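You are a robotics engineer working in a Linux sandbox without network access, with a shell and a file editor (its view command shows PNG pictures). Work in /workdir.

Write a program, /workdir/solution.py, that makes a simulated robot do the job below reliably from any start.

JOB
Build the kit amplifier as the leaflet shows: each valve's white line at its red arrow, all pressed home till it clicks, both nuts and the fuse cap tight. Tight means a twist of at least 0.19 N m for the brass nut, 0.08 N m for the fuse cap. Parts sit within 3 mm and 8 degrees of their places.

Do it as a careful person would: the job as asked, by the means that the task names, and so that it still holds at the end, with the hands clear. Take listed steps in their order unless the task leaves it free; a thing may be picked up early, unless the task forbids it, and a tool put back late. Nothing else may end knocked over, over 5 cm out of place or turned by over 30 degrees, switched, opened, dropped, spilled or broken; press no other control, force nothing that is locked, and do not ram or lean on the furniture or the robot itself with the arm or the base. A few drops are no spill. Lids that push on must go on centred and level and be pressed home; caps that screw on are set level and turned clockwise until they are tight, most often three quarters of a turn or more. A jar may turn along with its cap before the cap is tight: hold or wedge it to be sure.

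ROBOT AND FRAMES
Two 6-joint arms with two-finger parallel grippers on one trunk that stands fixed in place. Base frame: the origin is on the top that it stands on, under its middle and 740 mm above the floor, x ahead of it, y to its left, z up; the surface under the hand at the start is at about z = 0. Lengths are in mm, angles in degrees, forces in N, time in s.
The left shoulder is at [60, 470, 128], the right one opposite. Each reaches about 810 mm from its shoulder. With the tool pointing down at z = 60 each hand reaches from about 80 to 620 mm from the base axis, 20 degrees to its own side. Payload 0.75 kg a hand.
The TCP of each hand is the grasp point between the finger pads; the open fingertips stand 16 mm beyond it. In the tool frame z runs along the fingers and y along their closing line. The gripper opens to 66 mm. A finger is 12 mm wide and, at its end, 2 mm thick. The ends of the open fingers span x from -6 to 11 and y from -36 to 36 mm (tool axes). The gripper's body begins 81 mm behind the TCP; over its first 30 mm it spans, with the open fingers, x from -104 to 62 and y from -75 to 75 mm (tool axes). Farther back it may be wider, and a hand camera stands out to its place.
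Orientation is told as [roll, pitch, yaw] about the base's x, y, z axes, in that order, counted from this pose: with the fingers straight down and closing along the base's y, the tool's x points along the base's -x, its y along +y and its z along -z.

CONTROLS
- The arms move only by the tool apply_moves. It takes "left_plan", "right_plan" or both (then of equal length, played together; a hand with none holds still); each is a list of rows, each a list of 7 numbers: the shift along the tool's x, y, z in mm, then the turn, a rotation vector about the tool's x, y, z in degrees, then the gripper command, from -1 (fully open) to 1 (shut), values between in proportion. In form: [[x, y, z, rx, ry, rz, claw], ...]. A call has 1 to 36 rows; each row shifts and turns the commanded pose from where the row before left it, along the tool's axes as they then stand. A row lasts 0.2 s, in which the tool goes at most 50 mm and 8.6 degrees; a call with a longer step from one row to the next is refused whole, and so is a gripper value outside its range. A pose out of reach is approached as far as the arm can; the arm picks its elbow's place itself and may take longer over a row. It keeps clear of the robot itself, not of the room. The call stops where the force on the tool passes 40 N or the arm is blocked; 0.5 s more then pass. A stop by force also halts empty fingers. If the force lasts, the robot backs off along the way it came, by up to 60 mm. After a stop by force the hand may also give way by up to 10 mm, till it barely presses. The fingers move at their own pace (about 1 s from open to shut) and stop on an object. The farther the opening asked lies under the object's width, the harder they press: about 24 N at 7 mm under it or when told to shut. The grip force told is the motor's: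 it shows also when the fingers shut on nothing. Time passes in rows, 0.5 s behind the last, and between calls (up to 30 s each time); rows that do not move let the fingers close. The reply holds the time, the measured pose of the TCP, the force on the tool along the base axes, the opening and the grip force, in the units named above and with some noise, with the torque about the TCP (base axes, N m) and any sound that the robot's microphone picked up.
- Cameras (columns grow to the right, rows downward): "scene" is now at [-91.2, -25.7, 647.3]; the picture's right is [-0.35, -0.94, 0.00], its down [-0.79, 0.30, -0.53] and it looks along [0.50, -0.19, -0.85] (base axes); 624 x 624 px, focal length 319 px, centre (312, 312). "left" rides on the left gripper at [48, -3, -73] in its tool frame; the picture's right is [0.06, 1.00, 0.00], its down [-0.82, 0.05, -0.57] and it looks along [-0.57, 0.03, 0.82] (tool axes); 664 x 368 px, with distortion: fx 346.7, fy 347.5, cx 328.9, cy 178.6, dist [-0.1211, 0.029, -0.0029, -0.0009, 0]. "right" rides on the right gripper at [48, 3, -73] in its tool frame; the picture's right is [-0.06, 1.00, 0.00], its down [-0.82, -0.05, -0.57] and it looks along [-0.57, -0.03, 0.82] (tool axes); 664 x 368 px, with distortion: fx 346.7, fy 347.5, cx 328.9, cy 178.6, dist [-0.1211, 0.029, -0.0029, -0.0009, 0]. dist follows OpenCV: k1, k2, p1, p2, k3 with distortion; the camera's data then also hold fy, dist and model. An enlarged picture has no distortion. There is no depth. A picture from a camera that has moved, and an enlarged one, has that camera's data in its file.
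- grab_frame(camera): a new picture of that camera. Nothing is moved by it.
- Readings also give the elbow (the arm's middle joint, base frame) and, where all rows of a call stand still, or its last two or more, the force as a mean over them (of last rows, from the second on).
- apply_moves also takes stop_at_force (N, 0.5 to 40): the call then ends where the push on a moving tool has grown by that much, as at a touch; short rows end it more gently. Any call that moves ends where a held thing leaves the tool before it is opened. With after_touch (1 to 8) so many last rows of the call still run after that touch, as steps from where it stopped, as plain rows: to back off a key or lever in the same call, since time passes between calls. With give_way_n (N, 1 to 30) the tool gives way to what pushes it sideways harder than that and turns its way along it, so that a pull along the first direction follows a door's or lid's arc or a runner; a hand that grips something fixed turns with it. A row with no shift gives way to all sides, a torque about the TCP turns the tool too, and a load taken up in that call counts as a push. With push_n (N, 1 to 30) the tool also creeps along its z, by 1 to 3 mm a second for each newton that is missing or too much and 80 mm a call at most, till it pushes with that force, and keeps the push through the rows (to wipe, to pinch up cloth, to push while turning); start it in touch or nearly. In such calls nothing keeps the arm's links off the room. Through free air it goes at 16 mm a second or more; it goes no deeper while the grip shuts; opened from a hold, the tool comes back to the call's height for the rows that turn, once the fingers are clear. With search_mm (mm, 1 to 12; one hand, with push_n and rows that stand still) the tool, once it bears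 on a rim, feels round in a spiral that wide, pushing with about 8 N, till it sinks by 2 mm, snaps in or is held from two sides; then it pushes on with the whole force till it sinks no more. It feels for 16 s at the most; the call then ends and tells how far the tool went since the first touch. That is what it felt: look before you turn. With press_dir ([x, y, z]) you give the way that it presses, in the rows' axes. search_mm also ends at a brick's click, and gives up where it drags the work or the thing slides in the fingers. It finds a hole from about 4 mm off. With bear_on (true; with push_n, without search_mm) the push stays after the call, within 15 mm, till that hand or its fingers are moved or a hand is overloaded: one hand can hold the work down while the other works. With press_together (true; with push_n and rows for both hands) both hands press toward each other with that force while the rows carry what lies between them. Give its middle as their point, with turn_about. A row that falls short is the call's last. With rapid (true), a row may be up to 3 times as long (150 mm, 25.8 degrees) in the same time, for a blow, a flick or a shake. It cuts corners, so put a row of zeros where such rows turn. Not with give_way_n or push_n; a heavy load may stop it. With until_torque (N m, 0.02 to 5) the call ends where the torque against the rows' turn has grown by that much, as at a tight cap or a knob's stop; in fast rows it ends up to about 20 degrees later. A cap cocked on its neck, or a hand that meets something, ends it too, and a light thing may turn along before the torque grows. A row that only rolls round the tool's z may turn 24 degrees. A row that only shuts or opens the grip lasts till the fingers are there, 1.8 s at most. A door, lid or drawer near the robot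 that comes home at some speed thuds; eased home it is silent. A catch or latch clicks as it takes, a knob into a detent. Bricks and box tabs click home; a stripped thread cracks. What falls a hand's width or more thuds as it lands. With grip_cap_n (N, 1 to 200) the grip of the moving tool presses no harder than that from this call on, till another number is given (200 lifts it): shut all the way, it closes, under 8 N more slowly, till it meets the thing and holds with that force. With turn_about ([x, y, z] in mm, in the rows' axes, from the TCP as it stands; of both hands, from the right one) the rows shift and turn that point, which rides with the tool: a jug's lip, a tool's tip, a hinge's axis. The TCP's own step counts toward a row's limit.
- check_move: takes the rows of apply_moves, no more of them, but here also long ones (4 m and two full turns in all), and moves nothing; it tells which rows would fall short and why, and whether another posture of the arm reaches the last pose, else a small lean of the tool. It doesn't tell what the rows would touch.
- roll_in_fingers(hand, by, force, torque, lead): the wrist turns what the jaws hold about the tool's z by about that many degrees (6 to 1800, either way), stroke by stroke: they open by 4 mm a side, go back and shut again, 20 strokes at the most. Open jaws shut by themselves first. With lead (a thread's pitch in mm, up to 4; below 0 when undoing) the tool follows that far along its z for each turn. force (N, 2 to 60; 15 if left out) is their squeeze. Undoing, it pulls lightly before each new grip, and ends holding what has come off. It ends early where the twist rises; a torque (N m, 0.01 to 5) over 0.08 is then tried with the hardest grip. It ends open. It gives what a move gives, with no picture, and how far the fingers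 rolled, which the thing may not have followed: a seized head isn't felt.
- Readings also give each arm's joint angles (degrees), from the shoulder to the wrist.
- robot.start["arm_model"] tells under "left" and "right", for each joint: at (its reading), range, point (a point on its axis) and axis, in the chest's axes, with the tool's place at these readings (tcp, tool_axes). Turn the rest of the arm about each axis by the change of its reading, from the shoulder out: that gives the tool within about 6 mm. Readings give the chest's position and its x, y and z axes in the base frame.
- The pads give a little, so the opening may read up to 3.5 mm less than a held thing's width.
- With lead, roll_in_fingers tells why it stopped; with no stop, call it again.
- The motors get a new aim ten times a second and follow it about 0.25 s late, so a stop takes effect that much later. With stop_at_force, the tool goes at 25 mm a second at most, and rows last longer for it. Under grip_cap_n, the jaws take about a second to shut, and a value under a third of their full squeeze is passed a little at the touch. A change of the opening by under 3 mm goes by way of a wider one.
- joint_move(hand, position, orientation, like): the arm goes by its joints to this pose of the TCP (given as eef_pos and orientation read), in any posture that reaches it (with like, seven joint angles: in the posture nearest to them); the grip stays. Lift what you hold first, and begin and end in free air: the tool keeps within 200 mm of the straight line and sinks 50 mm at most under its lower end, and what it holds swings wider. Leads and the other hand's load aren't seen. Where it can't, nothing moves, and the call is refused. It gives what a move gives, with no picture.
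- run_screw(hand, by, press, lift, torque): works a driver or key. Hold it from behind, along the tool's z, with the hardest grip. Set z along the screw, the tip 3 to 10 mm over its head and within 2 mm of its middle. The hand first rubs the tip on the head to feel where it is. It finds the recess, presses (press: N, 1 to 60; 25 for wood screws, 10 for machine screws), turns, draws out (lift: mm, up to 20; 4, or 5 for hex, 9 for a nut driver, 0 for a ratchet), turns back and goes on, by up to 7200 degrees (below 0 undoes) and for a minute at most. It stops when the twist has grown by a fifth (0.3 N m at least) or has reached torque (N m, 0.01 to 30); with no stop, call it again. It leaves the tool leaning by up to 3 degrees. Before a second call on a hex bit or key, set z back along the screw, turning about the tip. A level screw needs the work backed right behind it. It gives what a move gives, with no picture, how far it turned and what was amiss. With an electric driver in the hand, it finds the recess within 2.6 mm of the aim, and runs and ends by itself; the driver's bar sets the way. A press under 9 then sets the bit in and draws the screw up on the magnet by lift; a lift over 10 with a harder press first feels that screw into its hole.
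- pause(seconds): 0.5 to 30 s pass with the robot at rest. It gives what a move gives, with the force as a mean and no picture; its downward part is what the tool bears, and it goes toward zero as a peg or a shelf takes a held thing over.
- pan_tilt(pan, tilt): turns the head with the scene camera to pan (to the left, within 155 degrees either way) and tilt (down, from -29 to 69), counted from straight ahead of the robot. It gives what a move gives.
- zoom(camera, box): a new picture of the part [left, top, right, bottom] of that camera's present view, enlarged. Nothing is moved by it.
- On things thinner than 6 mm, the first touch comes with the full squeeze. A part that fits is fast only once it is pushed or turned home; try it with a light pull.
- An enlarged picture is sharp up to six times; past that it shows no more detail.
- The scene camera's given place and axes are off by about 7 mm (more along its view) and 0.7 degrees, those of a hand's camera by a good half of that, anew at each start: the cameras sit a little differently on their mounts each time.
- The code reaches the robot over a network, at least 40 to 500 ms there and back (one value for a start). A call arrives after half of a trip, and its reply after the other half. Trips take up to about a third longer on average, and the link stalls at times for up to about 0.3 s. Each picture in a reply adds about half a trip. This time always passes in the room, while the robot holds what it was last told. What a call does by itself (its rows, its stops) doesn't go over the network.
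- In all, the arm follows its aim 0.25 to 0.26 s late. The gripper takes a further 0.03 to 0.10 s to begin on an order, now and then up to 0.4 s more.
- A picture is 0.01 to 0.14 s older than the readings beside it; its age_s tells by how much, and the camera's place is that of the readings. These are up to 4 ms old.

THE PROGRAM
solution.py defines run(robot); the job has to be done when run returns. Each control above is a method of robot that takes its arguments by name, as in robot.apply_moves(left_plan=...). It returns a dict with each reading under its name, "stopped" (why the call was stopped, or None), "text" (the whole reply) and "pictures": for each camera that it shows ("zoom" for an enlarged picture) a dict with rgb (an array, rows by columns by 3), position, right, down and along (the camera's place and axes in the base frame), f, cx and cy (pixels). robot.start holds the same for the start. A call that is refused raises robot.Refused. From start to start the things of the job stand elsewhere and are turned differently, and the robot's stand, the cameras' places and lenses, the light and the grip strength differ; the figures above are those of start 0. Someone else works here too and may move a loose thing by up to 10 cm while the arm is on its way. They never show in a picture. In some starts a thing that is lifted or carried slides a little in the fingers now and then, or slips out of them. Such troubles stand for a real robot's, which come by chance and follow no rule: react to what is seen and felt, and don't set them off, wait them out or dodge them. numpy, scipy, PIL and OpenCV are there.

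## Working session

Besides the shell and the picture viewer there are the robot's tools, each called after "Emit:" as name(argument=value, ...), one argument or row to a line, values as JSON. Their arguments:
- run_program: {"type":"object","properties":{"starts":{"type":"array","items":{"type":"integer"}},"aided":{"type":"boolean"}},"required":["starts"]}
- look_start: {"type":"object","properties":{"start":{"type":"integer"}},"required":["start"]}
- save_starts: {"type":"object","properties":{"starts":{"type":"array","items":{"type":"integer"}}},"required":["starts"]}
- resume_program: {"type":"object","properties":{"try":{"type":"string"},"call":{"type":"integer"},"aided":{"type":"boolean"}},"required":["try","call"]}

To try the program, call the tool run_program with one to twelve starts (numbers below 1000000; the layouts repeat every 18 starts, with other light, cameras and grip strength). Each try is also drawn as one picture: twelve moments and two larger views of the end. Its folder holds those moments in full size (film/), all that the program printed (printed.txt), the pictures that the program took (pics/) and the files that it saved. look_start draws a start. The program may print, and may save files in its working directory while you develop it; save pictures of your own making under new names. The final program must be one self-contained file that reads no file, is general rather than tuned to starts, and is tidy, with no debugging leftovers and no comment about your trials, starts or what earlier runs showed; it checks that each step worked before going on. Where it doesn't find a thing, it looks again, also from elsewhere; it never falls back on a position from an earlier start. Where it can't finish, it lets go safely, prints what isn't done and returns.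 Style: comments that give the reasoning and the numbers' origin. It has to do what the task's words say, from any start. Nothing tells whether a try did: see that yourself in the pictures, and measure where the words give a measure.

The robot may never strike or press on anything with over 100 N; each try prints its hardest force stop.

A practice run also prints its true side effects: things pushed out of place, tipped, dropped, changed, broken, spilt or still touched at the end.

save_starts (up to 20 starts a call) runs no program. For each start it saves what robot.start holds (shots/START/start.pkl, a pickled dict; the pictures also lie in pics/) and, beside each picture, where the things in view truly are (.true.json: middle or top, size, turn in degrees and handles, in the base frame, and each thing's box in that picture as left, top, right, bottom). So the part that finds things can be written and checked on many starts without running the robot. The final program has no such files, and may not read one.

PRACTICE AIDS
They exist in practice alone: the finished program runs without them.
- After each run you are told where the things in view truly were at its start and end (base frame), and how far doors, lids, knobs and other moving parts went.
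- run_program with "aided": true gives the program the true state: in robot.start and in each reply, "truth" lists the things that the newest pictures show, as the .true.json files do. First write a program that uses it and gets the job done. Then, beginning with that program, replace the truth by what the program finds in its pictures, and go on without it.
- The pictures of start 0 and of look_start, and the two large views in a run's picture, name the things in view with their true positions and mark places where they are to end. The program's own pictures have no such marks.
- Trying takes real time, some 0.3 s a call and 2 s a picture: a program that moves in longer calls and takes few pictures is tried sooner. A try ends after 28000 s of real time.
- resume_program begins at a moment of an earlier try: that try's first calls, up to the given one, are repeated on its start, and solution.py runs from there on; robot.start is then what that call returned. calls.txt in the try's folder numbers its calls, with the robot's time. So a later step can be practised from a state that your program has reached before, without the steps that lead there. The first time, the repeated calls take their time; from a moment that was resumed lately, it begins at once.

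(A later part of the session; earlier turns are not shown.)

```bash
cd /workdir && cat dev/e7.py && for s in 49 50 52 53 56 62; do echo == $s; grep -h -E "DIPTEST|SLIDETEST|HOLD change|PRODTEST" runs/022_start$s/log.txt | cut -c1-200 | head -40; done
```

```text
DIPS={49:SMALL_VALVE,50:SMALL_VALVE,52:POWER_VALVE,53:CAPACITOR,56:KNOB,62:JEWEL}
_insert=Handler.insert
def insert(h,seat,place):
    arm,kind=h.arm,place.kind
    if DIPS.get(START) is kind:
        DIPS.pop(START); rng=np.random.default_rng(START); rim=place.rims[0]; out=[]; SEAT[0]=seat
        def relook():
            arm.undip(8); old=arm.hold; h.check_hold(); log('   HOLD change',untwist(inverse(old)@arm.hold))
        for k in range(24):
            r=0.4+2.2*((k*7)%24)/23; a=k*2.4; off=r*np.array([np.cos(a),np.sin(a)])
            aim=shift(*off[0]*arm.pose[:2,0]+off[1]*arm.pose[:2,1])@seat
            z=h.dip(lifted(aim,rim),4.5); real=off+arm.pose[:2,:2].T@DIP[0][:2]
            end=arm.pose[:2,:2].T@(h.held-seat)[:2,3]
            log('DIPTEST %.1f %.1f z %.1f end %.1f %.1f'%(*real,z,*end))
            if 'snap' in arm.sounds: return True
            arm.undip(3 if z>-2.2 else 7)
            if k%6==5: relook()
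        for k in range(4):
            a=k*1.57+0.5; off=2.3*np.array([np.cos(a),np.sin(a)])
            aim=shift(*off[0]*arm.pose[:2,0]+off[1]*arm.pose[:2,1])@seat
            z=h.dip(lifted(aim,rim),4.5); zs=[z]
            if z>-2.2:
                lever=length((seat[:3,3]-arm.shoulder)[:2]); q0=arm.q+np.degrees((z+4.5)/lever)*np.eye(6)[1]+slack(arm.q)[1][1]*np.eye(6)[1]*0.7
                l2=length(arm.hold[:3,3]+WRIST_TO_TCP*EZ); T=np.arange(1,37)
                rad=0.6+T/36*2.4; ang=T/12*2*np.pi
                path=q0+np.degrees(np.c_[rad*np.cos(ang)/lever,0*T,0*T,0*T,rad*np.sin(ang)/l2,0*T])
                for j in range(0,36,4):
                    ways=np.tanh(np.diff(np.vstack([q0,path]),axis=0)/0.03)
                    arm.play([arm.resting(q)+(slack(q)[1]-arm.extra[:,1])*w for q,w in zip(path[j:j+4],ways[j:j+4])])
                    zs.append((h.held-seat)[2,3]-rim)
                    log('     slide',arm.pose[:2,:2].T@(h.held-seat)[:2,3],'%.1f'%zs[-1],arm.reply[arm.name+'_wrist_force'])
                    if zs[-1]<z-2: break
            log('SLIDETEST',off,np.array(zs))
            if 'snap' in arm.sounds: return True
            arm.undip(3 if zs[-1]>-2.2 else 8); relook()
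    return _insert(h,seat,place)
Handler.insert=insert
_home=Handler.press_home
def press_home(h,part,grasp):
    r=_home(h,part,grasp); arm=h.arm
    if START==49 and part.kind is SMALL_VALVE:
        tool=h.sight_chassis()@part.seat@grasp; keep=list(arm.sounds)
        for depth in (3,6,9,12,'pop',2,4,6,'pop',3,6):
            arm.sounds.clear(); arm.sync()
            if depth=='pop':
                arm.dip(tool,16*EZ,5,2); arm.press(10); arm.rise(24); z=0
            else:
                z=arm.dip(tool,16*EZ,5,depth); s=list(arm.sounds); arm.undip(8)
            log('PRODTEST',depth,'%.1f'%z,arm.sounds)
        arm.undip(10); arm.sounds[:]=keep
    return r
Handler.press_home=press_home
== 49
 127.3 #65 DIPTEST 0.2 0.3 z -4.5 end 0.3 -0.3
 132.2 #68 DIPTEST -0.6 0.7 z -3.4 end -0.2 -0.2
 138.3 #72 DIPTEST 0.3 -1.4 z -1.1 end 0.2 -0.5
 145.4 #77 DIPTEST 1.8 1.8 z -0.3 end 1.4 1.7
 152.6 #82 DIPTEST -0.2 -0.4 z -4.4 end -0.1 -0.5
 162.7 #89 DIPTEST 1.0 -0.8 z -5.1 end -0.1 -0.3
 165.8 #92    HOLD change [ 0.1 -0.   0.  -0.2  0.1 -0. ]
 172.2 #96 DIPTEST -0.1 1.5 z -5.1 end 0.2 0.2
 180.8 #102 DIPTEST -0.2 -1.3 z -6.0 end -0.2 -0.1
 186.9 #106 DIPTEST 0.9 -0.2 z -6.2 end 0.4 0.0
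 194.3 #111 DIPTEST -1.9 0.8 z -4.9 end -0.0 0.2
 201.5 #116 DIPTEST 0.9 -2.5 z -0.2 end 1.0 -3.1
 209.9 #122 DIPTEST 0.5 0.9 z -4.7 end 0.2 0.2
 212.9 #125    HOLD change [-0.  -0.3  0.1 -0.1  0.  -0. ]
 221.7 #131 DIPTEST -1.1 -0.6 z -5.8 end -0.1 -0.2
 234.1 #140 DIPTEST 2.5 0.1 z -0.2 end 2.8 -0.7
 238.6 #143 DIPTEST -0.3 0.2 z -4.3 end -0.5 0.1
 244.5 #147 DIPTEST 0.0 -1.3 z -5.5 end -0.1 -0.0
 249.4 #150 DIPTEST 1.6 1.2 z -0.2 end 1.9 1.4
 257.9 #156 DIPTEST -2.1 0.2 z -6.2 end -0.0 0.1
 261.0 #159    HOLD change [ 0.2  0.2  0.  -0.  -0.  -0. ]
 267.3 #163 DIPTEST 0.7 -0.7 z -4.6 end 0.3 -0.0
 274.6 #168 DIPTEST -0.0 1.6 z -0.1 end 0.4 1.9
 281.0 #172 DIPTEST -1.5 -2.1 z 0.2 end -1.1 -2.4
 289.4 #178 DIPTEST 0.6 0.7 z -4.3 end 0.3 0.3
 298.0 #184 DIPTEST -1.2 0.8 z -5.0 end -0.3 0.4
 307.9 #191 DIPTEST 1.2 -1.9 z -0.2 end 2.0 -2.5
 310.8 #194    HOLD change [-0.  -0.2  0.1  0.  -0.  -0. ]
 332.8 #209 SLIDETEST [2.  1.1] [ 0.1  0.1 -0.1 -0.   0.2 -0.  -0.  -0.1  0.  -0.2]
 335.7 #212    HOLD change [ 0.   0.1 -0.  -0.1  0.   0. ]
 352.6 #224 SLIDETEST [-1.1  2. ] [-0.2 -0.1 -1.4 -2.5]
 355.8 #227    HOLD change [-0.1  0.1  0.1 -0.  -0.   0. ]
 366.1 #234 SLIDETEST [-2.  -1.1] [ 0.3 -1.8]
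 369.1 #237    HOLD change [-0.1 -0.1  0.  -0.1  0.   0. ]
 380.7 #245 SLIDETEST [ 1.1 -2. ] [ 0.2 -2.6]
 384.0 #248    HOLD change [ 0.3 -0.3 -0.1  0.1 -0.1 -0. ]
 521.6 #337 PRODTEST 3 0.8 ['pop']
 528.1 #341 PRODTEST 6 0.0 ['snap']
 538.8 #348 PRODTEST 9 0.0 []
 546.1 #352 PRODTEST 12 -0.1 ['pop']
== 50
 142.4 #64 DIPTEST -0.4 0.0 z 0.2 end -0.7 1.9
 153.9 #71 DIPTEST -1.3 1.1 z 0.4 end -1.8 3.0
 164.7 #77 DIPTEST 0.2 -1.5 z -2.3 end 0.4 0.1
 170.4 #80 DIPTEST 1.1 1.9 z 0.4 end 1.6 3.2
 177.6 #84 DIPTEST -1.1 -0.0 z 0.4 end -0.4 1.4
 187.9 #90 DIPTEST 1.2 -1.0 z -4.3 end 0.5 -0.2
 191.4 #93    HOLD change [-0.2 -0.1  0.   0.1 -0.  -0. ]
 196.8 #95 DIPTEST -1.0 2.2 z 0.6 end -0.9 3.0
 203.8 #99 DIPTEST -0.0 -0.2 z -3.6 end 0.5 0.3
 217.2 #107 DIPTEST 1.1 0.8 z 0.4 end 1.6 2.4
 231.9 #116 DIPTEST -1.8 1.4 z 0.5 end -1.8 2.8
 239.1 #120 DIPTEST 1.2 -2.1 z -3.1 end 0.8 -0.3
 252.1 #128 DIPTEST 0.3 1.4 z 0.5 end 0.3 3.0
 255.4 #131    HOLD change [ 0.2  0.2  0.   0.  -0.   0. ]
 263.6 #135 DIPTEST -1.5 -0.5 z -2.0 end 0.5 -0.1
 272.3 #140 DIPTEST 2.1 -0.3 z 0.3 end 2.7 1.4
 288.6 #150 DIPTEST 0.3 1.4 z 0.6 end 1.1 2.4
 294.1 #153 DIPTEST 0.2 -1.1 z -3.3 end 0.6 -0.2
 310.2 #163 DIPTEST 1.4 1.5 z 0.3 end 1.8 3.0
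 326.3 #173 DIPTEST -2.9 1.3 z 0.4 end -2.6 2.5
 330.0 #176    HOLD change [-1.4  0.3 -0.   0.1 -0.   0. ]
 336.6 #179 DIPTEST 0.8 -0.6 z -2.4 end 1.0 1.0
 342.4 #182 DIPTEST -0.1 1.5 z 3.5 end 0.1 3.6
 352.7 #188 DIPTEST -1.8 -1.2 z 3.7 end -1.6 0.5
 364.2 #195 DIPTEST 0.4 0.3 z -2.4 end 0.9 0.6
 374.2 #201 DIPTEST -0.4 1.1 z -3.6 end 0.7 1.3
== 52
 134.6 #64 DIPTEST 0.4 -1.1 z 3.2 end 0.2 -0.7
 149.6 #74 DIPTEST -0.0 -1.0 z 3.4 end -0.4 -0.5
 156.2 #78 DIPTEST 0.2 -1.2 z 3.3 end -0.3 -0.7
 171.4 #88 DIPTEST -0.2 -0.7 z 3.1 end -0.5 -0.3
 178.1 #92 DIPTEST -0.3 -0.5 z 3.4 end -0.6 0.1
 193.1 #102 DIPTEST -0.1 -0.6 z 3.3 end -0.5 -0.1
 196.3 #105    HOLD change [-0.5 -0.3  0.  -0.2  0.3 -0. ]
 210.8 #114 DIPTEST -1.7 0.2 z 3.7 end -2.0 0.8
 221.5 #121 DIPTEST -1.0 0.0 z 3.3 end -1.2 0.5
 235.0 #130 DIPTEST -0.1 0.4 z 3.1 end -0.4 1.0
 250.1 #140 DIPTEST -0.5 0.5 z 3.4 end -0.8 1.0
 265.1 #150 DIPTEST 1.0 0.3 z 3.1 end 0.6 0.6
 273.0 #155 DIPTEST 0.7 0.3 z 3.3 end 0.5 0.6
 276.2 #158    HOLD change [-0.3 -0.1  0.  -0.2  0.4  0. ]
 290.8 #167 DIPTEST 0.4 0.3 z 3.4 end -0.1 0.8
 305.8 #177 DIPTEST 1.0 0.2 z 3.2 end 0.6 0.8
 317.9 #185 DIPTEST 0.7 0.1 z 3.2 end 0.4 0.5
 332.9 #195 DIPTEST 0.7 0.1 z 3.1 end 0.2 0.8
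 348.1 #205 DIPTEST 0.6 0.2 z 3.2 end 0.3 0.6
 362.9 #215 DIPTEST -1.1 0.3 z 3.4 end -1.6 0.7
 366.2 #218    HOLD change [-0.1  0.   0.  -0.   0.1 -0. ]
 380.7 #227 DIPTEST -0.6 0.1 z 3.2 end -0.9 0.7
 395.9 #237 DIPTEST -0.8 0.6 z 3.2 end -1.2 1.0
 411.1 #247 DIPTEST -0.5 0.4 z 3.4 end -1.0 0.7
 421.9 #254 DIPTEST -0.2 0.4 z 3.3 end -0.6 0.8
 432.8 #261 DIPTEST -0.3 0.4 z 3.5 end -0.7 0.8
 447.9 #271 DIPTEST 0.2 0.2 z 3.0 end 0.1 0.6
 451.1 #274    HOLD change [-0.6 -0.3  0.1 -0.3  0.6 -0. ]
 478.5 #291 SLIDETEST [2.  1.1] [3.  3.  2.9 2.9 3.  2.9 2.8 3.  2.9 2.9]
 481.7 #295    HOLD change [ 0.1 -0.   0.  -0.   0.   0. ]
 512.9 #313 SLIDETEST [-1.1  2. ] [6.6 6.6 6.4 6.1 6.1 5.8 5.5 5.5 5.1 5. ]
 516.1 #316    HOLD change [ 2.8  2.2 -0.  -0.   0.   0. ]
 535.0 #327 SLIDETEST [-2.  -1.1] [4.8 4.3 4.1 3.8 3.7 3.  2.8 2.6]
 538.2 #330    HOLD change [ 0.8  0.6 -0.   0.4 -0.6 -0. ]
 551.6 #339 SLIDETEST [ 1.1 -2. ] [-5.9]
 555.2 #342    HOLD change [-5.3 -0.8 -0.1 -0.   0.   0. ]
== 53
 132.1 #56 DIPTEST 1.0 0.5 z -1.9 end -0.5 0.3
 144.2 #63 DIPTEST -1.3 0.9 z 0.0 end -2.7 0.3
 154.8 #69 DIPTEST 0.5 -1.9 z 0.1 end -0.5 -2.6
 171.8 #79 DIPTEST 0.3 1.7 z -1.7 end -0.7 0.5
 181.0 #84 DIPTEST -0.4 -0.5 z -1.8 end -1.5 0.1
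 187.0 #87 DIPTEST 1.0 -0.6 z -1.6 end -0.9 0.0
 190.6 #90    HOLD change [-0.3 -0.1  0.1  0.1  1.1  0. ]
 195.7 #92 DIPTEST -0.7 2.3 z -2.5 end -1.3 0.2
 204.7 #97 DIPTEST -0.4 -0.8 z -0.4 end -0.9 0.1
 210.7 #100 DIPTEST 1.1 0.4 z -1.3 end -0.3 -0.2
 221.3 #106 DIPTEST -2.2 0.7 z -0.3 end -2.6 0.5
 228.8 #110 DIPTEST 1.2 -1.9 z 2.4 end -0.7 -2.7
 239.5 #116 DIPTEST 0.3 1.0 z 0.8 end -1.5 0.1
 243.0 #119    HOLD change [-0.5  0.1  0.1  0.  -0.2  0. ]
 249.7 #122 DIPTEST -1.7 -0.6 z 2.6 end -3.4 -1.4
 262.3 #129 DIPTEST 2.0 -0.1 z 2.1 end 0.1 -0.8
 267.9 #132 DIPTEST -0.2 0.3 z 0.3 end -2.0 -0.5
 276.7 #137 DIPTEST 0.4 -1.2 z 0.8 end -1.3 -0.6
 285.9 #142 DIPTEST 1.1 1.5 z 1.1 end -0.4 -0.1
 291.5 #145 DIPTEST -2.3 0.1 z 2.4 end -4.0 -0.5
 295.0 #148    HOLD change [0.1 0.2 0.1 0.1 0.5 0. ]
 308.8 #155 DIPTEST 1.3 0.1 z 0.2 end -0.3 0.1
 314.3 #158 DIPTEST -0.3 1.5 z 0.4 end -1.6 0.4
 329.9 #167 DIPTEST -2.0 -2.1 z 2.4 end -3.3 -2.8
 341.7 #174 DIPTEST 1.2 0.5 z 0.1 end -0.7 0.6
 350.7 #179 DIPTEST -1.3 0.5 z -0.0 end -2.1 0.3
 361.2 #185 DIPTEST 0.6 -2.1 z 2.4 end -1.0 -2.8
 364.7 #188    HOLD change [-1.   0.1 -0.   0.   1.2 -0. ]
 387.5 #200 SLIDETEST [2.  1.1] [2.2 1.6 0.4 0.3 0.3 0.2]
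 390.9 #203    HOLD change [ 0.4 -0.4 -0.2 -0.1 -1.3  0. ]
 406.2 #211 SLIDETEST [-1.1  2. ] [ 1.9  1.9  1.2 -0.1]
 409.7 #214    HOLD change [-0.3 -0.   0.3 -0.   0.4 -0. ]
 428.7 #224 SLIDETEST [-2.  -1.1] [ 1.6  0.6  0.1 -0.2 -0.2 -0.4]
 432.2 #227    HOLD change [-1.9 -0.   0.2  0.   0.3  0. ]
 453.6 #239 SLIDETEST [ 1.1 -2. ] [ 2.   1.3  0.1 -0.2]
 457.3 #242    HOLD change [ 0.4 -0.  -0.1  0.  -0.7  0. ]
== 56
 677.3 #354 DIPTEST 0.8 0.2 z -4.7 end 1.1 -0.1
 689.5 #363 DIPTEST -1.3 0.7 z 3.7 end -1.0 1.6
 694.0 #366 DIPTEST 0.4 -1.4 z -4.8 end 1.2 -0.5
 702.8 #372 DIPTEST 1.5 2.0 z 3.5 end 2.0 2.5
 711.3 #378 DIPTEST -1.5 -0.6 z 3.7 end -1.2 0.9
 719.4 #384 DIPTEST 1.9 -0.5 z -5.0 end 1.3 -0.7
 722.4 #387    HOLD change [-0.  -0.1 -0.3 -0.1  0.1  0. ]
 728.7 #391 DIPTEST -0.8 1.9 z 3.1 end -0.3 2.8
 737.1 #397 DIPTEST -0.5 -0.9 z -4.3 end 1.2 -0.6
 746.7 #404 DIPTEST 1.5 -0.3 z -4.9 end 1.5 -0.4
 752.9 #408 DIPTEST -1.7 0.1 z 3.2 end -0.8 1.1
 761.3 #414 DIPTEST 0.5 -2.8 z 3.3 end 0.8 -2.6
 768.4 #419 DIPTEST 0.7 0.8 z -5.6 end 1.1 -0.6
 771.4 #422    HOLD change [-0.   0.1 -0.6 -0.2  0.1 -3. ]
 777.8 #426 DIPTEST -0.9 -0.4 z -5.5 end 1.1 -0.3
 788.5 #434 DIPTEST 1.4 -0.2 z -4.0 end 1.4 -0.4
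 794.4 #438 DIPTEST 0.0 0.2 z -3.9 end 1.1 -0.4
 799.2 #441 DIPTEST -0.0 -0.8 z -4.0 end 1.2 -0.5
 806.5 #446 DIPTEST 1.5 1.5 z -6.2 end 1.4 -0.1
 812.4 #450 DIPTEST -3.0 -0.3 z 2.6 end -2.9 0.4
 815.2 #453    HOLD change [ 0.2  0.5 -0.4 -0.1  0.   0.1]
 824.1 #459 DIPTEST 0.7 -1.5 z -4.0 end 0.6 -0.6
 831.4 #464 DIPTEST 0.3 2.0 z 1.9 end 0.9 2.4
 841.0 #471 DIPTEST -0.9 -1.7 z -4.5 end 0.6 -0.3
 850.4 #478 DIPTEST 0.9 0.4 z -7.2 end 0.9 -0.0
 858.7 #484 DIPTEST -0.5 0.6 z -5.8 end 0.6 -0.3
 864.9 #488 DIPTEST 0.5 -2.2 z -4.5 end 0.8 -0.5
 867.9 #491    HOLD change [ 0.1  0.2 -0.5 -0.1  0.  -1.1]
 884.3 #502 SLIDETEST [2.  1.1] [1.5 1.5 1.4 1.4 1.4 1.4 1.4 1.6 1.4 1.4]
 887.1 #505    HOLD change [ 0.2  0.4 -0.3 -0.   0.   1. ]
 904.7 #517 SLIDETEST [-1.1  2. ] [1.2 1.2 1.3 1.3 1.2 1.3 1.3 1.1 1.1 1.1]
 907.5 #520    HOLD change [-0.1 -0.2 -0.2 -0.1  0.1 -0.6]
 932.8 #538 SLIDETEST [-2.  -1.1] [1.3 1.3 1.2 1.2 1.1 0.9 1.  1.  1.1 1.1]
 935.5 #541    HOLD change [ 0.1  0.3 -0.2 -0.1  0.1  0.4]
 945.6 #548 SLIDETEST [ 1.1 -2. ] [ 0.6 -2.9]
 948.8 #551    HOLD change [-0.  -0.2 -0.   0.1 -0.1 -0.4]
== 62
 263.5 #143 DIPTEST -0.1 0.0 z -1.6 end 0.9 -0.3
 271.6 #149 DIPTEST -1.3 1.3 z -2.7 end -1.0 0.6
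 279.6 #155 DIPTEST 0.6 -2.0 z -1.8 end 0.5 -2.1
 286.6 #160 DIPTEST 2.1 1.9 z -1.8 end 2.4 1.8
 292.5 #164 DIPTEST -0.7 0.1 z -3.2 end -0.8 -0.2
 299.7 #169 DIPTEST 0.9 -0.7 z -1.9 end 1.1 -0.7
 302.5 #172    HOLD change [0.2 0.  0.2 0.3 0.1 0. ]
 306.4 #174 DIPTEST -0.8 2.2 z -1.7 end -0.4 2.5
 312.1 #178 DIPTEST -0.2 -0.4 z -1.9 end 0.7 -0.1
 320.4 #184 DIPTEST 0.8 0.1 z -1.8 end 1.4 -0.3
 326.3 #188 DIPTEST -1.2 1.0 z -2.3 end -1.1 1.0
 332.3 #192 DIPTEST 0.8 -2.1 z -1.8 end 0.4 -1.7
 344.0 #201 DIPTEST 1.1 1.5 z -2.0 end 0.9 1.8
 346.8 #204    HOLD change [-0.4  0.7 -0.3  0.2  0.1 -0. ]
 354.1 #209 DIPTEST -1.2 -0.9 z -3.8 end -0.5 -0.6
 361.2 #214 DIPTEST 2.7 -0.1 z -2.1 end 2.3 -0.0
 365.8 #217 DIPTEST -0.5 0.6 z -4.8 end -0.6 -0.2
 376.3 #225 DIPTEST -0.6 -0.5 z -4.5 end -0.4 -0.5
 385.8 #232 DIPTEST 1.9 1.3 z -2.2 end 0.8 1.6
 393.9 #238 DIPTEST -3.1 -0.1 z -1.9 end -3.9 -0.1
 396.7 #241    HOLD change [ 0.  -0.1  0.2  0.3  0.1  0. ]
 403.0 #245 DIPTEST 0.5 -1.2 z -3.2 end -0.4 -0.9
 411.3 #251 DIPTEST -0.5 2.1 z -2.0 end -1.1 2.4
 417.2 #255 DIPTEST -1.4 -1.5 z -4.8 end -0.9 -0.4
 426.5 #262 DIPTEST 1.0 0.0 z -2.9 end 0.0 -0.1
 432.4 #266 DIPTEST -1.1 1.2 z -4.8 end -0.6 -0.5
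 438.4 #270 DIPTEST 0.4 -2.1 z -1.9 end -0.5 -2.6
 441.2 #273    HOLD change [ 1.  -0.3 -0.1  0.4  0.2 -0. ]
 458.8 #285 SLIDETEST [2.  1.1] [-2.1 -2.  -3.2 -3.3 -3.2 -3.  -3.7 -3.5 -3.1 -4.4]
 462.0 #288    HOLD change [-0.3  0.1 -0.1  0.3  0.2 -0. ]
 470.7 #294 SLIDETEST [-1.1  2. ] [-2.7]
 473.9 #297    HOLD change [-0.1 -0.1  0.1  0.2  0.1 -0. ]
 496.0 #313 SLIDETEST [-2.  -1.1] [-1.8 -1.8 -1.9 -1.9 -1.6 -1.3 -2.  -1.4 -0.8 -1.7]
 498.7 #316    HOLD change [-0.2  0.   0.   0.1  0.1 -0. ]
 515.0 #327 SLIDETEST [ 1.1 -2. ] [-2.1 -1.9 -2.  -2.3 -1.9 -1.4 -1.8 -2.6 -1.4 -2.6]
 518.2 #330    HOLD change [-0.3  0.3 -0.1  0.2  0.1 -0. ]
```

```bash
cd /workdir && cat src/40_arm.py
```

```text
# ---------------------------------------------------------------------------------------------
# The arms. Links and ranges are those of robot.start["arm_model"]; both arms are counted with
# the right arm's signs, and the joint that has no range is left out.
# ---------------------------------------------------------------------------------------------

UPPER_ARM, UPPER_ARM_BEND = np.hypot(60, 300), np.degrees(np.arctan2(60, 300))
FOREARM, WRIST_TO_TCP, OPENING = 300.0, 199.7, 66.0
TOOL_DOWN = turn(1, 180)
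# Kept a few degrees inside the true ranges, and clear of the straight elbow and wrist.
JOINT_LOW = np.array([-165, -95, 24, -150, 12, -170])
JOINT_HIGH = np.array([165, 66, 168, 150, 123, 170])


def links(shoulder, q):
    """Frames at the six joints (the axes are z, y, y, z, y, z) and at the TCP."""
    waist = shift(*shoulder) @ turn(2, q[0])
    upper = waist @ turn(1, q[1])
    elbow = upper @ shift(60, 0, 300) @ turn(1, q[2])
    forearm = elbow @ turn(2, q[3])
    wrist = forearm @ shift(z=FOREARM) @ turn(1, q[4])
    hand = wrist @ turn(2, q[5])
    return waist, upper, elbow, forearm, wrist, hand, hand @ shift(z=WRIST_TO_TCP)


def joints(shoulder, tools):
    """Joint angles for tool poses, elbow up; NaN where one is too far off."""
    wrist = tools[..., :3, 3] - WRIST_TO_TCP * tools[..., :3, 2] - shoulder
    cosine = (length(wrist) ** 2 - UPPER_ARM ** 2 - FOREARM ** 2) / (2 * UPPER_ARM * FOREARM)
    bend = np.arccos(np.where(abs(cosine) < 1, cosine, np.nan))
    waist = np.arctan2(wrist[..., 1], wrist[..., 0])
    upper = (np.arctan2(length(wrist[..., :2]), wrist[..., 2])
             - np.arctan2(FOREARM * np.sin(bend), UPPER_ARM + FOREARM * np.cos(bend)))
    # The rows of the tool's axes, turned back by the waist and by the forearm's pitch.
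    x, y, z = np.moveaxis(tools[..., :3, :3], -2, 0)
    c, s = np.cos(waist)[..., None], np.sin(waist)[..., None]
    x, y = c * x + s * y, c * y - s * x
    c, s = np.cos(upper + bend)[..., None], np.sin(upper + bend)[..., None]
    x, z = c * x - s * z, s * x + c * z
    q = [waist, upper, bend, np.arctan2(y[..., 2], x[..., 2]),
         np.arctan2(np.hypot(x[..., 2], y[..., 2]), z[..., 2]), np.arctan2(z[..., 1], -z[..., 0])]
    return np.degrees(np.stack(q, -1)) + (0, -UPPER_ARM_BEND, UPPER_ARM_BEND, 0, 0, 0)


def slack(q):
    """How far each joint hangs from its command, and how far its friction lets it trail.

    Both follow the levers of the links' weights; the factors are fitted to steps in free air.
    """
    a = np.radians([q[1] + UPPER_ARM_BEND, q[1] + q[2], q[3], q[4]])
    (upper, fore, roll, pitch), c = np.sin(a), np.cos(a)
    hand = fore * c[3] + c[1] * pitch * c[2]
    sag = (0, 1.1 * upper + 0.6 * fore + 0.1 * hand, 0.55 * fore + 0.1 * hand,
           -0.55 * fore * pitch * roll, 0.35 * (c[1] * pitch + fore * c[3] * c[2]), 0)
    band = 0.25, max(0.48 * (upper + fore + 0.67 * hand) - 0.05, 0.15), 0.45, 0.15, 0.1, 0.22
    return np.array(sag), np.array(band)


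class Calibration:
    """A Kalman filter for all that the readings get wrong.

    For each arm: six joint offsets, its camera's seat (a twist) and the give of its three
    pitch joints under their own weight. Then the scene camera's seat and the chassis's pose.
    Every picture of the chassis ties them together.
    """

    ARM = {"left": slice(0, 15), "right": slice(15, 30)}
    SEAT = {"left": slice(6, 12), "right": slice(21, 27), "scene": slice(30, 36)}
    CHASSIS = slice(36, 42)

    def __init__(self):
        arm = [1.5, 1.5, 1.5, 2.5, 2.5, 2.5] + [3] * 3 + [0.4] * 3 + [0.4] * 3
        self.x = np.zeros(42)
        self.covariance = np.diag(np.array(arm * 2 + [6, 6, 9] + [0.6] * 3 + [1] * 6) ** 2)
        self.anchor = np.eye(4)
        self.arms = {}

    def free_chassis(self, rough):
        """Forgets where the chassis was; it still stands flat on the table."""
        self.anchor = rough
        self.x[self.CHASSIS] = 0
        self.covariance[self.CHASSIS] = self.covariance[:, self.CHASSIS] = 0
        self.covariance[self.CHASSIS, self.CHASSIS] = np.diag(
            np.array([20, 20, 0.5, 0.03, 0.03, 4]) ** 2)

    def loosen_chassis(self):
        """Allows for the chassis having slid by a millimetre or two."""
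        self.covariance[self.CHASSIS, self.CHASSIS] += np.diag([1.5, 1.5, 0, 0, 0, 0.5]) ** 2

    def chassis(self, x=None):
        return self.anchor @ twist((self.x if x is None else x)[self.CHASSIS])

    def offsets(self, name, q, x=None):
        """True minus read joint angles. The give follows the lever of the links beyond."""
        own = (self.x if x is None else x)[self.ARM[name]]
        upper, fore, hand = np.sin(np.radians(np.cumsum(q[[1, 2, 4]]) + (UPPER_ARM_BEND, 0, 0)))
        return own[:6] + (0, own[12] * (upper + 0.6 * fore + 0.2 * hand),
                          own[13] * (fore + 0.3 * hand), 0, own[14] * hand, 0)

    def camera(self, view, x=None):
        x = self.x if x is None else x
        seat = twist(x[self.SEAT[view.camera]])
        if view.camera == "scene":
            return view.stated @ seat
        arm = self.arms[view.camera]
        q = view.joints + self.offsets(arm.name, view.joints, x)
        return links(arm.shoulder, q)[-1] @ arm.mount @ seat

    def apparent(self, view):
        """How the chassis's apparent pose in a view depends on the state, and its covariance."""
        back = inverse(self.chassis()) @ self.camera(view)
        _, slopes = derivative(
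            lambda x: untwist(back @ inverse(self.camera(view, x)) @ self.chassis(x)), self.x)
        # What no constant explains, about the camera: 0.25 mm and 0.05 degrees a picture.
        _, loose = derivative(lambda x: untwist(back @ twist(x) @ inverse(back)), np.zeros(6))
        noise = loose @ np.diag(np.array([0.25] * 3 + [0.05] * 3) ** 2) @ loose.T
        return slopes, noise, slopes @ self.covariance @ slopes.T + noise

    def learn(self, view, fit, slopes, noise):
        """Takes in a fit that was made with the expectation from apparent() as its prior."""
        expected = slopes @ self.covariance @ slopes.T + noise
        gain = self.covariance @ slopes.T @ np.linalg.inv(expected)
        seen, before = inverse(view.pose) @ fit.pose, self.x
        for _ in range(3):
            miss = untwist(inverse(self.chassis()) @ self.camera(view) @ seen)
            self.x = before + gain @ (miss + slopes @ (self.x - before))
        self.covariance = self.covariance - gain @ (expected - fit.covariance) @ gain.T
        if view.camera != "scene":
            # Load and posture change the offsets a little, so the filter never quite freezes.
            first = self.ARM[view.camera].start
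            self.covariance[range(first, first + 6), range(first, first + 6)] += 0.02 ** 2
        view.pose = self.chassis() @ inverse(seen)


def hand_pieces(width):
    """The gripper's convex pieces: two fingers, their two carriages and the body. Each is a pair
    of rectangles (x, x, y, y, z) in the tool frame."""
    tips, roots, carriages = ([(x0, x1, s * (width / 2 + y0), s * (width / 2 + y1), z) for s in (-1, 1)]
                              for x0, x1, y0, y1, z in
                              ((-6, 7, 0, 2.5, 16.5), (-27, 31, 2, 21, -45), (-23, 23, 3, 24, -75)))
    body = [(-26, 26, -76, 76, -75, -102), (26, 60, -13, 13, -68, -110),
            (-112, 30, -28, 28, -97, -140), (-36, 36, -36, 36, -140, -235)]
    return np.array([*zip(tips, roots), *zip(roots, carriages),
                     *[(box[:5], box[:4] + box[5:]) for box in body]], float)


def corners(piece):
    return piece[:, [[0, 2, 4], [0, 3, 4], [1, 3, 4], [1, 2, 4]]].reshape(-1, 3)


def surface(pieces, step):
    """Points all over some pieces of the gripper, no farther apart than the step."""
    points = []
    for a, b in pieces:
        for share in np.linspace(0, 1, int(abs(b[4] - a[4]) / step) + 2):
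            x0, x1, y0, y1, z = a + share * (b - a)
            x, y = np.meshgrid(np.linspace(x0, x1, int(abs(x1 - x0) / step) + 2),
                               np.linspace(y0, y1, int(abs(y1 - y0) / step) + 2))
            outer = (x == x0) | (x == x1) | (y == y0) | (y == y1) | (share == 0)
            points.append(np.stack([x, y, 0 * x + z], -1)[outer])
    return np.vstack(points)


def finger_points(width):
    pieces = hand_pieces(width)
    return np.vstack([surface(pieces[:2], 8), surface(pieces[2:4], 16)])


BODY_POINTS = surface(hand_pieces(0)[4:], 20)


class Arm:
    """One arm, moved by true poses of its TCP."""

    def __init__(self, robot, name, calibration):
        self.robot, self.name, self.calibration = robot, name, calibration
        calibration.arms[name] = self
        model = robot.start["arm_model"][name]
        self.shoulder = np.add(robot.start["chest position"], model["point"][1])
        self.signs = np.array([model["axis"][0][2], 1, 1] * 2)[[0, 1, 2, 3, 4, 3]]
        self.sounds = []
        self.read(robot.start)
        self.mount = inverse(self.stated) @ stated_pose(robot.start["pictures"][name])
        self.command = self.stated
        self.synced = False
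        self.extra, self.doubt = np.zeros((6, 2)), np.tile(np.diag([0.3, 0.1]) ** 2, (6, 1, 1))
        self.claw = -1.0
        # The part in the fingers, and its pose in the tool frame.
        self.load = self.hold = None

    def read(self, reply):
        self.reply = reply
        axes = Rotation.from_euler("xyz", reply[self.name + "_orientation"], degrees=True)
        self.stated = frame(axes.as_matrix(), reply[self.name + "_eef_pos"]) @ TOOL_DOWN
        self.q = self.joints_at(self.stated)
        self.width = reply[self.name + "_width"]
        self.sounds += [reply["heard"]] if "heard" in reply else []
        return reply

    def joints_at(self, stated):
        """The joint readings are rounded to 0.1 degree, the pose is finer: use that if it can."""
        told = np.delete(self.reply[self.name + "_joint angles"], 2) * self.signs
        q = joints(self.shoulder, stated)
        return told + wrap(q - told) if q[2] > 20 else told

    def pose_at(self, q):
        return links(self.shoulder, q + self.calibration.offsets(self.name, q))[-1]

    @property
    def pose(self):
        return self.pose_at(self.q)

    def solve(self, pose):
        """Joint readings that give a true pose; None out of reach."""
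        q = joints(self.shoulder, pose)
        q = q - self.calibration.offsets(self.name, q - self.calibration.offsets(self.name, q))
        return q if (q > JOINT_LOW).all() and (q < JOINT_HIGH).all() else None

    def elbow_y(self, q):
        """How far to the right the arm sticks out: by its elbow (48 mm thick), or leaning back by
        the corner of its upper arm (35 mm)."""
        waist, upper = np.sin(np.radians(q[..., 0])), np.radians(q[..., 1])
        return self.shoulder[1] + np.minimum(
            UPPER_ARM * np.sin(upper + np.radians(UPPER_ARM_BEND)) * waist - 48,
            300 * np.sin(upper) * waist - 35)

    def reach(self, pose):
        q = self.solve(pose)
        if q is None:
            raise Trouble("out of reach")
        return q

    def play(self, commands):
        """Plays commanded joint angles, a row for each, split up where a row would be too long."""
        rows = []
        for q in commands:
            goal = links(self.shoulder, q)[-1]
            whole = untwist(inverse(self.command) @ goal)
            only_rolls = abs(whole[:5]).max() < 0.02
            count = int(max(length(whole[:3]) / 48, length(whole[3:]) / (23.9 if only_rolls else 8.4))) + 1
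            for left in range(count, 0, -1):
                step = untwist(inverse(self.command) @ goal) / left
                step[:5] *= not only_rolls
                self.command = self.command @ twist(step)
                rows.append([*map(float, step), float(self.claw)])
        for first in range(0, len(rows), 36):
            reply = self.send(rows[first:first + 36])
            if reply["stopped"]:
                break
        return reply

    def send(self, rows, **options):
        reply = self.read(self.robot.apply_moves(**{self.name + "_plan": rows}, **options))
        if reply["stopped"] or "out of reach" in reply["text"] or "push_n" in options:
            # After a stop or a guided move the robot's command is only roughly known.
            self.command, self.synced = self.stated, False
        return reply

    def sync(self):
        """joint_move takes an absolute pose, which makes the command known again. For free air."""
        if self.synced:
            return
        goal = links(self.shoulder, self.resting(self.q))[-1]
        turns = Rotation.from_matrix((goal @ TOOL_DOWN)[:3, :3]).as_euler("xyz", degrees=True)
        try:
            self.read(self.robot.joint_move(
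                hand=self.name, position=goal[:3, 3].tolist(), orientation=turns.tolist(),
                like=self.reply[self.name + "_joint angles"]))
            self.command, self.synced = goal, True
        except self.robot.Refused:
            pass

    def resting(self, q):
        """The command under which the joints stay at q."""
        return q - slack(q)[0] - self.extra[:, 0]

    def leading(self, path):
        """Commands for a run of joint angles, each just far enough ahead to make its joint slide."""
        ways = np.tanh(np.diff([self.q, *path], axis=0) / 0.06)
        return [self.resting(q) + (slack(q)[1] - self.extra[:, 1]) * way for q, way in zip(path, ways)]

    def permits(self, *poses):
        """Whether the robot would go through some poses; it keeps well off its own body."""
        path = [*map(self.solve, poses)]
        if any(q is None for q in path):
            return False
        self.sync()
        commands = self.leading([*np.linspace(self.q, path[0], 8)[1:], *path[1:]])
        goals = [self.command] + [links(self.shoulder, q)[-1] for q in commands]
        rows = [[*map(float, untwist(inverse(a) @ b)), self.claw] for a, b in zip(goals, goals[1:])]
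        return "short" not in self.robot.check_move(**{self.name + "_plan": rows})["text"]

    def follow(self, path, touching=False):
        """Runs along joint angles. The lead is taken back at the end, or the joints would creep on."""
        steps, commands = np.diff([self.q, *path], axis=0), self.leading(path)
        reply = self.play(commands + [commands[-1], self.resting(path[-1])])
        if reply["stopped"] and not touching:
            raise Trouble(reply["stopped"])
        if self.synced and not touching:
            self.learn(self.q - path[-1], np.tanh(steps[-1] / 0.06), abs(steps).sum())

    def wind(self, command):
        """Turns the hand clockwise to a command; returns the torque against that, in N m."""
        reply = self.play([command])
        if reply["stopped"]:
            raise Trouble(reply["stopped"])
        return -self.pose[:3, 2] @ reply[self.name + "_moment"]

    def learn(self, miss, way, travelled):
        """A Kalman filter for each joint: how much more it hangs and how much less it trails than
        slack() says. A joint lands within about 0.12 degree; its sag drifts as the arm travels."""
        self.doubt[:, 0, 0] += min(0.001 * travelled, 0.05)
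        self.doubt[:, 1, 1] += 0.0005
        slopes = np.stack([np.ones(6), way], 1) * (abs(way) > 0.8)[:, None]
        both = (self.doubt @ slopes[..., None])[..., 0]
        gain = both / ((both * slopes).sum(1) + 0.12 ** 2)[:, None]
        self.extra = np.clip(self.extra + gain * miss[:, None], (-3, -0.4), (3, 0.2))
        self.doubt -= gain[:, :, None] * both[:, None]

    def settle(self, goal, within, point=(0, 0, 0), way=EZ):
        """Nudges the joints till a point of the tool frame is so near to where the goal puts it.

        Errors along the way it will go on count less. The wrist joints jump by 0.3 degree when they
        break free, so they are left alone once the tool points right to 0.8 degree, and each try
        asks for less.
        """
        for nudges in range(8):
            miss = put(goal, point) - put(self.pose, point)
            askew = length(untwist(inverse(goal) @ self.pose)[3:]) > 0.8
            near = length(miss - 0.7 * (miss @ way) * way) < within + 0.12 * nudges
            if nudges == 7 or near and not askew:
                return
            if askew:
                self.follow([self.reach(goal)])
            else:
                _, slopes = derivative(
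                    lambda q: put(self.pose_at(np.r_[q, self.q[3:]]), point), self.q[:3])
                self.follow([self.q + np.r_[np.linalg.solve(slopes, miss), 0, 0, 0]])

    def dip(self, goal, point, above, below, within=0.5):
        """Lets a point of the tool frame down through where a goal puts it, from so far above to so
        far below, by the shoulder alone. Returns how far above that place it ends.

        Joints that move together get out of step by their friction, which throws the point a
        millimetre aside. One joint keeps to its arc, and drags nothing if it is held up.
        """
        q, target = self.reach(goal), put(goal, point)
        down = np.degrees(1 / length((target - self.shoulder)[:2])) * np.eye(6)[1]
        start = self.pose_at(q - above * down)
        self.line(start, 4, touching=True)
        self.settle(start, within, point, unit(put(start, point) - target))
        drop = put(self.pose, point)[2] - target[2] + below
        self.follow(np.linspace(self.q, self.q + drop * down, int(abs(drop) / 1.6) + 2)[1:], touching=True)
        return put(self.pose, point)[2] - target[2]

    def undip(self, height):
        """Lifts the tool by the shoulder alone."""
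        up = -np.degrees(height / length((self.pose[:3, 3] - self.shoulder)[:2])) * np.eye(6)[1]
        self.follow(np.linspace(self.q, self.q + up, int(height / 4) + 2)[1:], touching=True)

    def sweep(self, *stops):
        """Joint angles from here through the stops, one set for each row, slower at the end."""
        path, q = [], self.q
        for stop in stops:
            marks = [self.pose_at(q + (stop - q) * k / 4) for k in range(5)]
            steps = np.array([untwist(inverse(a) @ b) for a, b in zip(marks, marks[1:])])
            count = int(4 * max(length(steps[:, :3]).max() / 40, length(steps[:, 3:]).max() / 7.5)) + 1
            path += [q + (stop - q) * (k + 1) / count for k in range(count)]
            q = stop
        before = path[-2] if len(path) > 1 else self.q
        return np.array(path[:-1] + [before + 0.7 * (q - before), q])

    def line(self, goal, step, touching=False):
        """Goes straight to a pose, by at most so many mm a row."""
        if not touching:
            self.sync()
        start = self.pose
        whole = untwist(inverse(start) @ goal)
        count = int(max(length(whole[:3]) / step, length(whole[3:]) / 6)) + 1
        self.follow([self.reach(between(start, goal, (k + 1) / count)) for k in range(count)], touching)

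    def rise(self, height):
        """Lifts the command straight up from wherever a push has left it."""
        rows = int(height / 4) + 1
        self.command = lifted(self.command, height)
        return self.send([[*map(float, height / rows * self.stated[2, :3]), 0.0, 0.0, 0.0, self.claw]] * rows)

    def still(self, count):
        return [[0.0] * 6 + [self.claw]] * count

    def press(self, force, rows=6, **options):
        """Pushes straight down, however the tool leans."""
        return self.send(self.still(rows), push_n=force, press_dir=(-self.pose[2, :3]).tolist(), **options)

    def set_opening(self, width):
        """The fingers follow during the next rows."""
        self.claw = float(np.clip(1 - 2 * width / OPENING, -1, 1))

    def jaws(self, width):
        self.set_opening(width)
        self.send(self.still(1))
```

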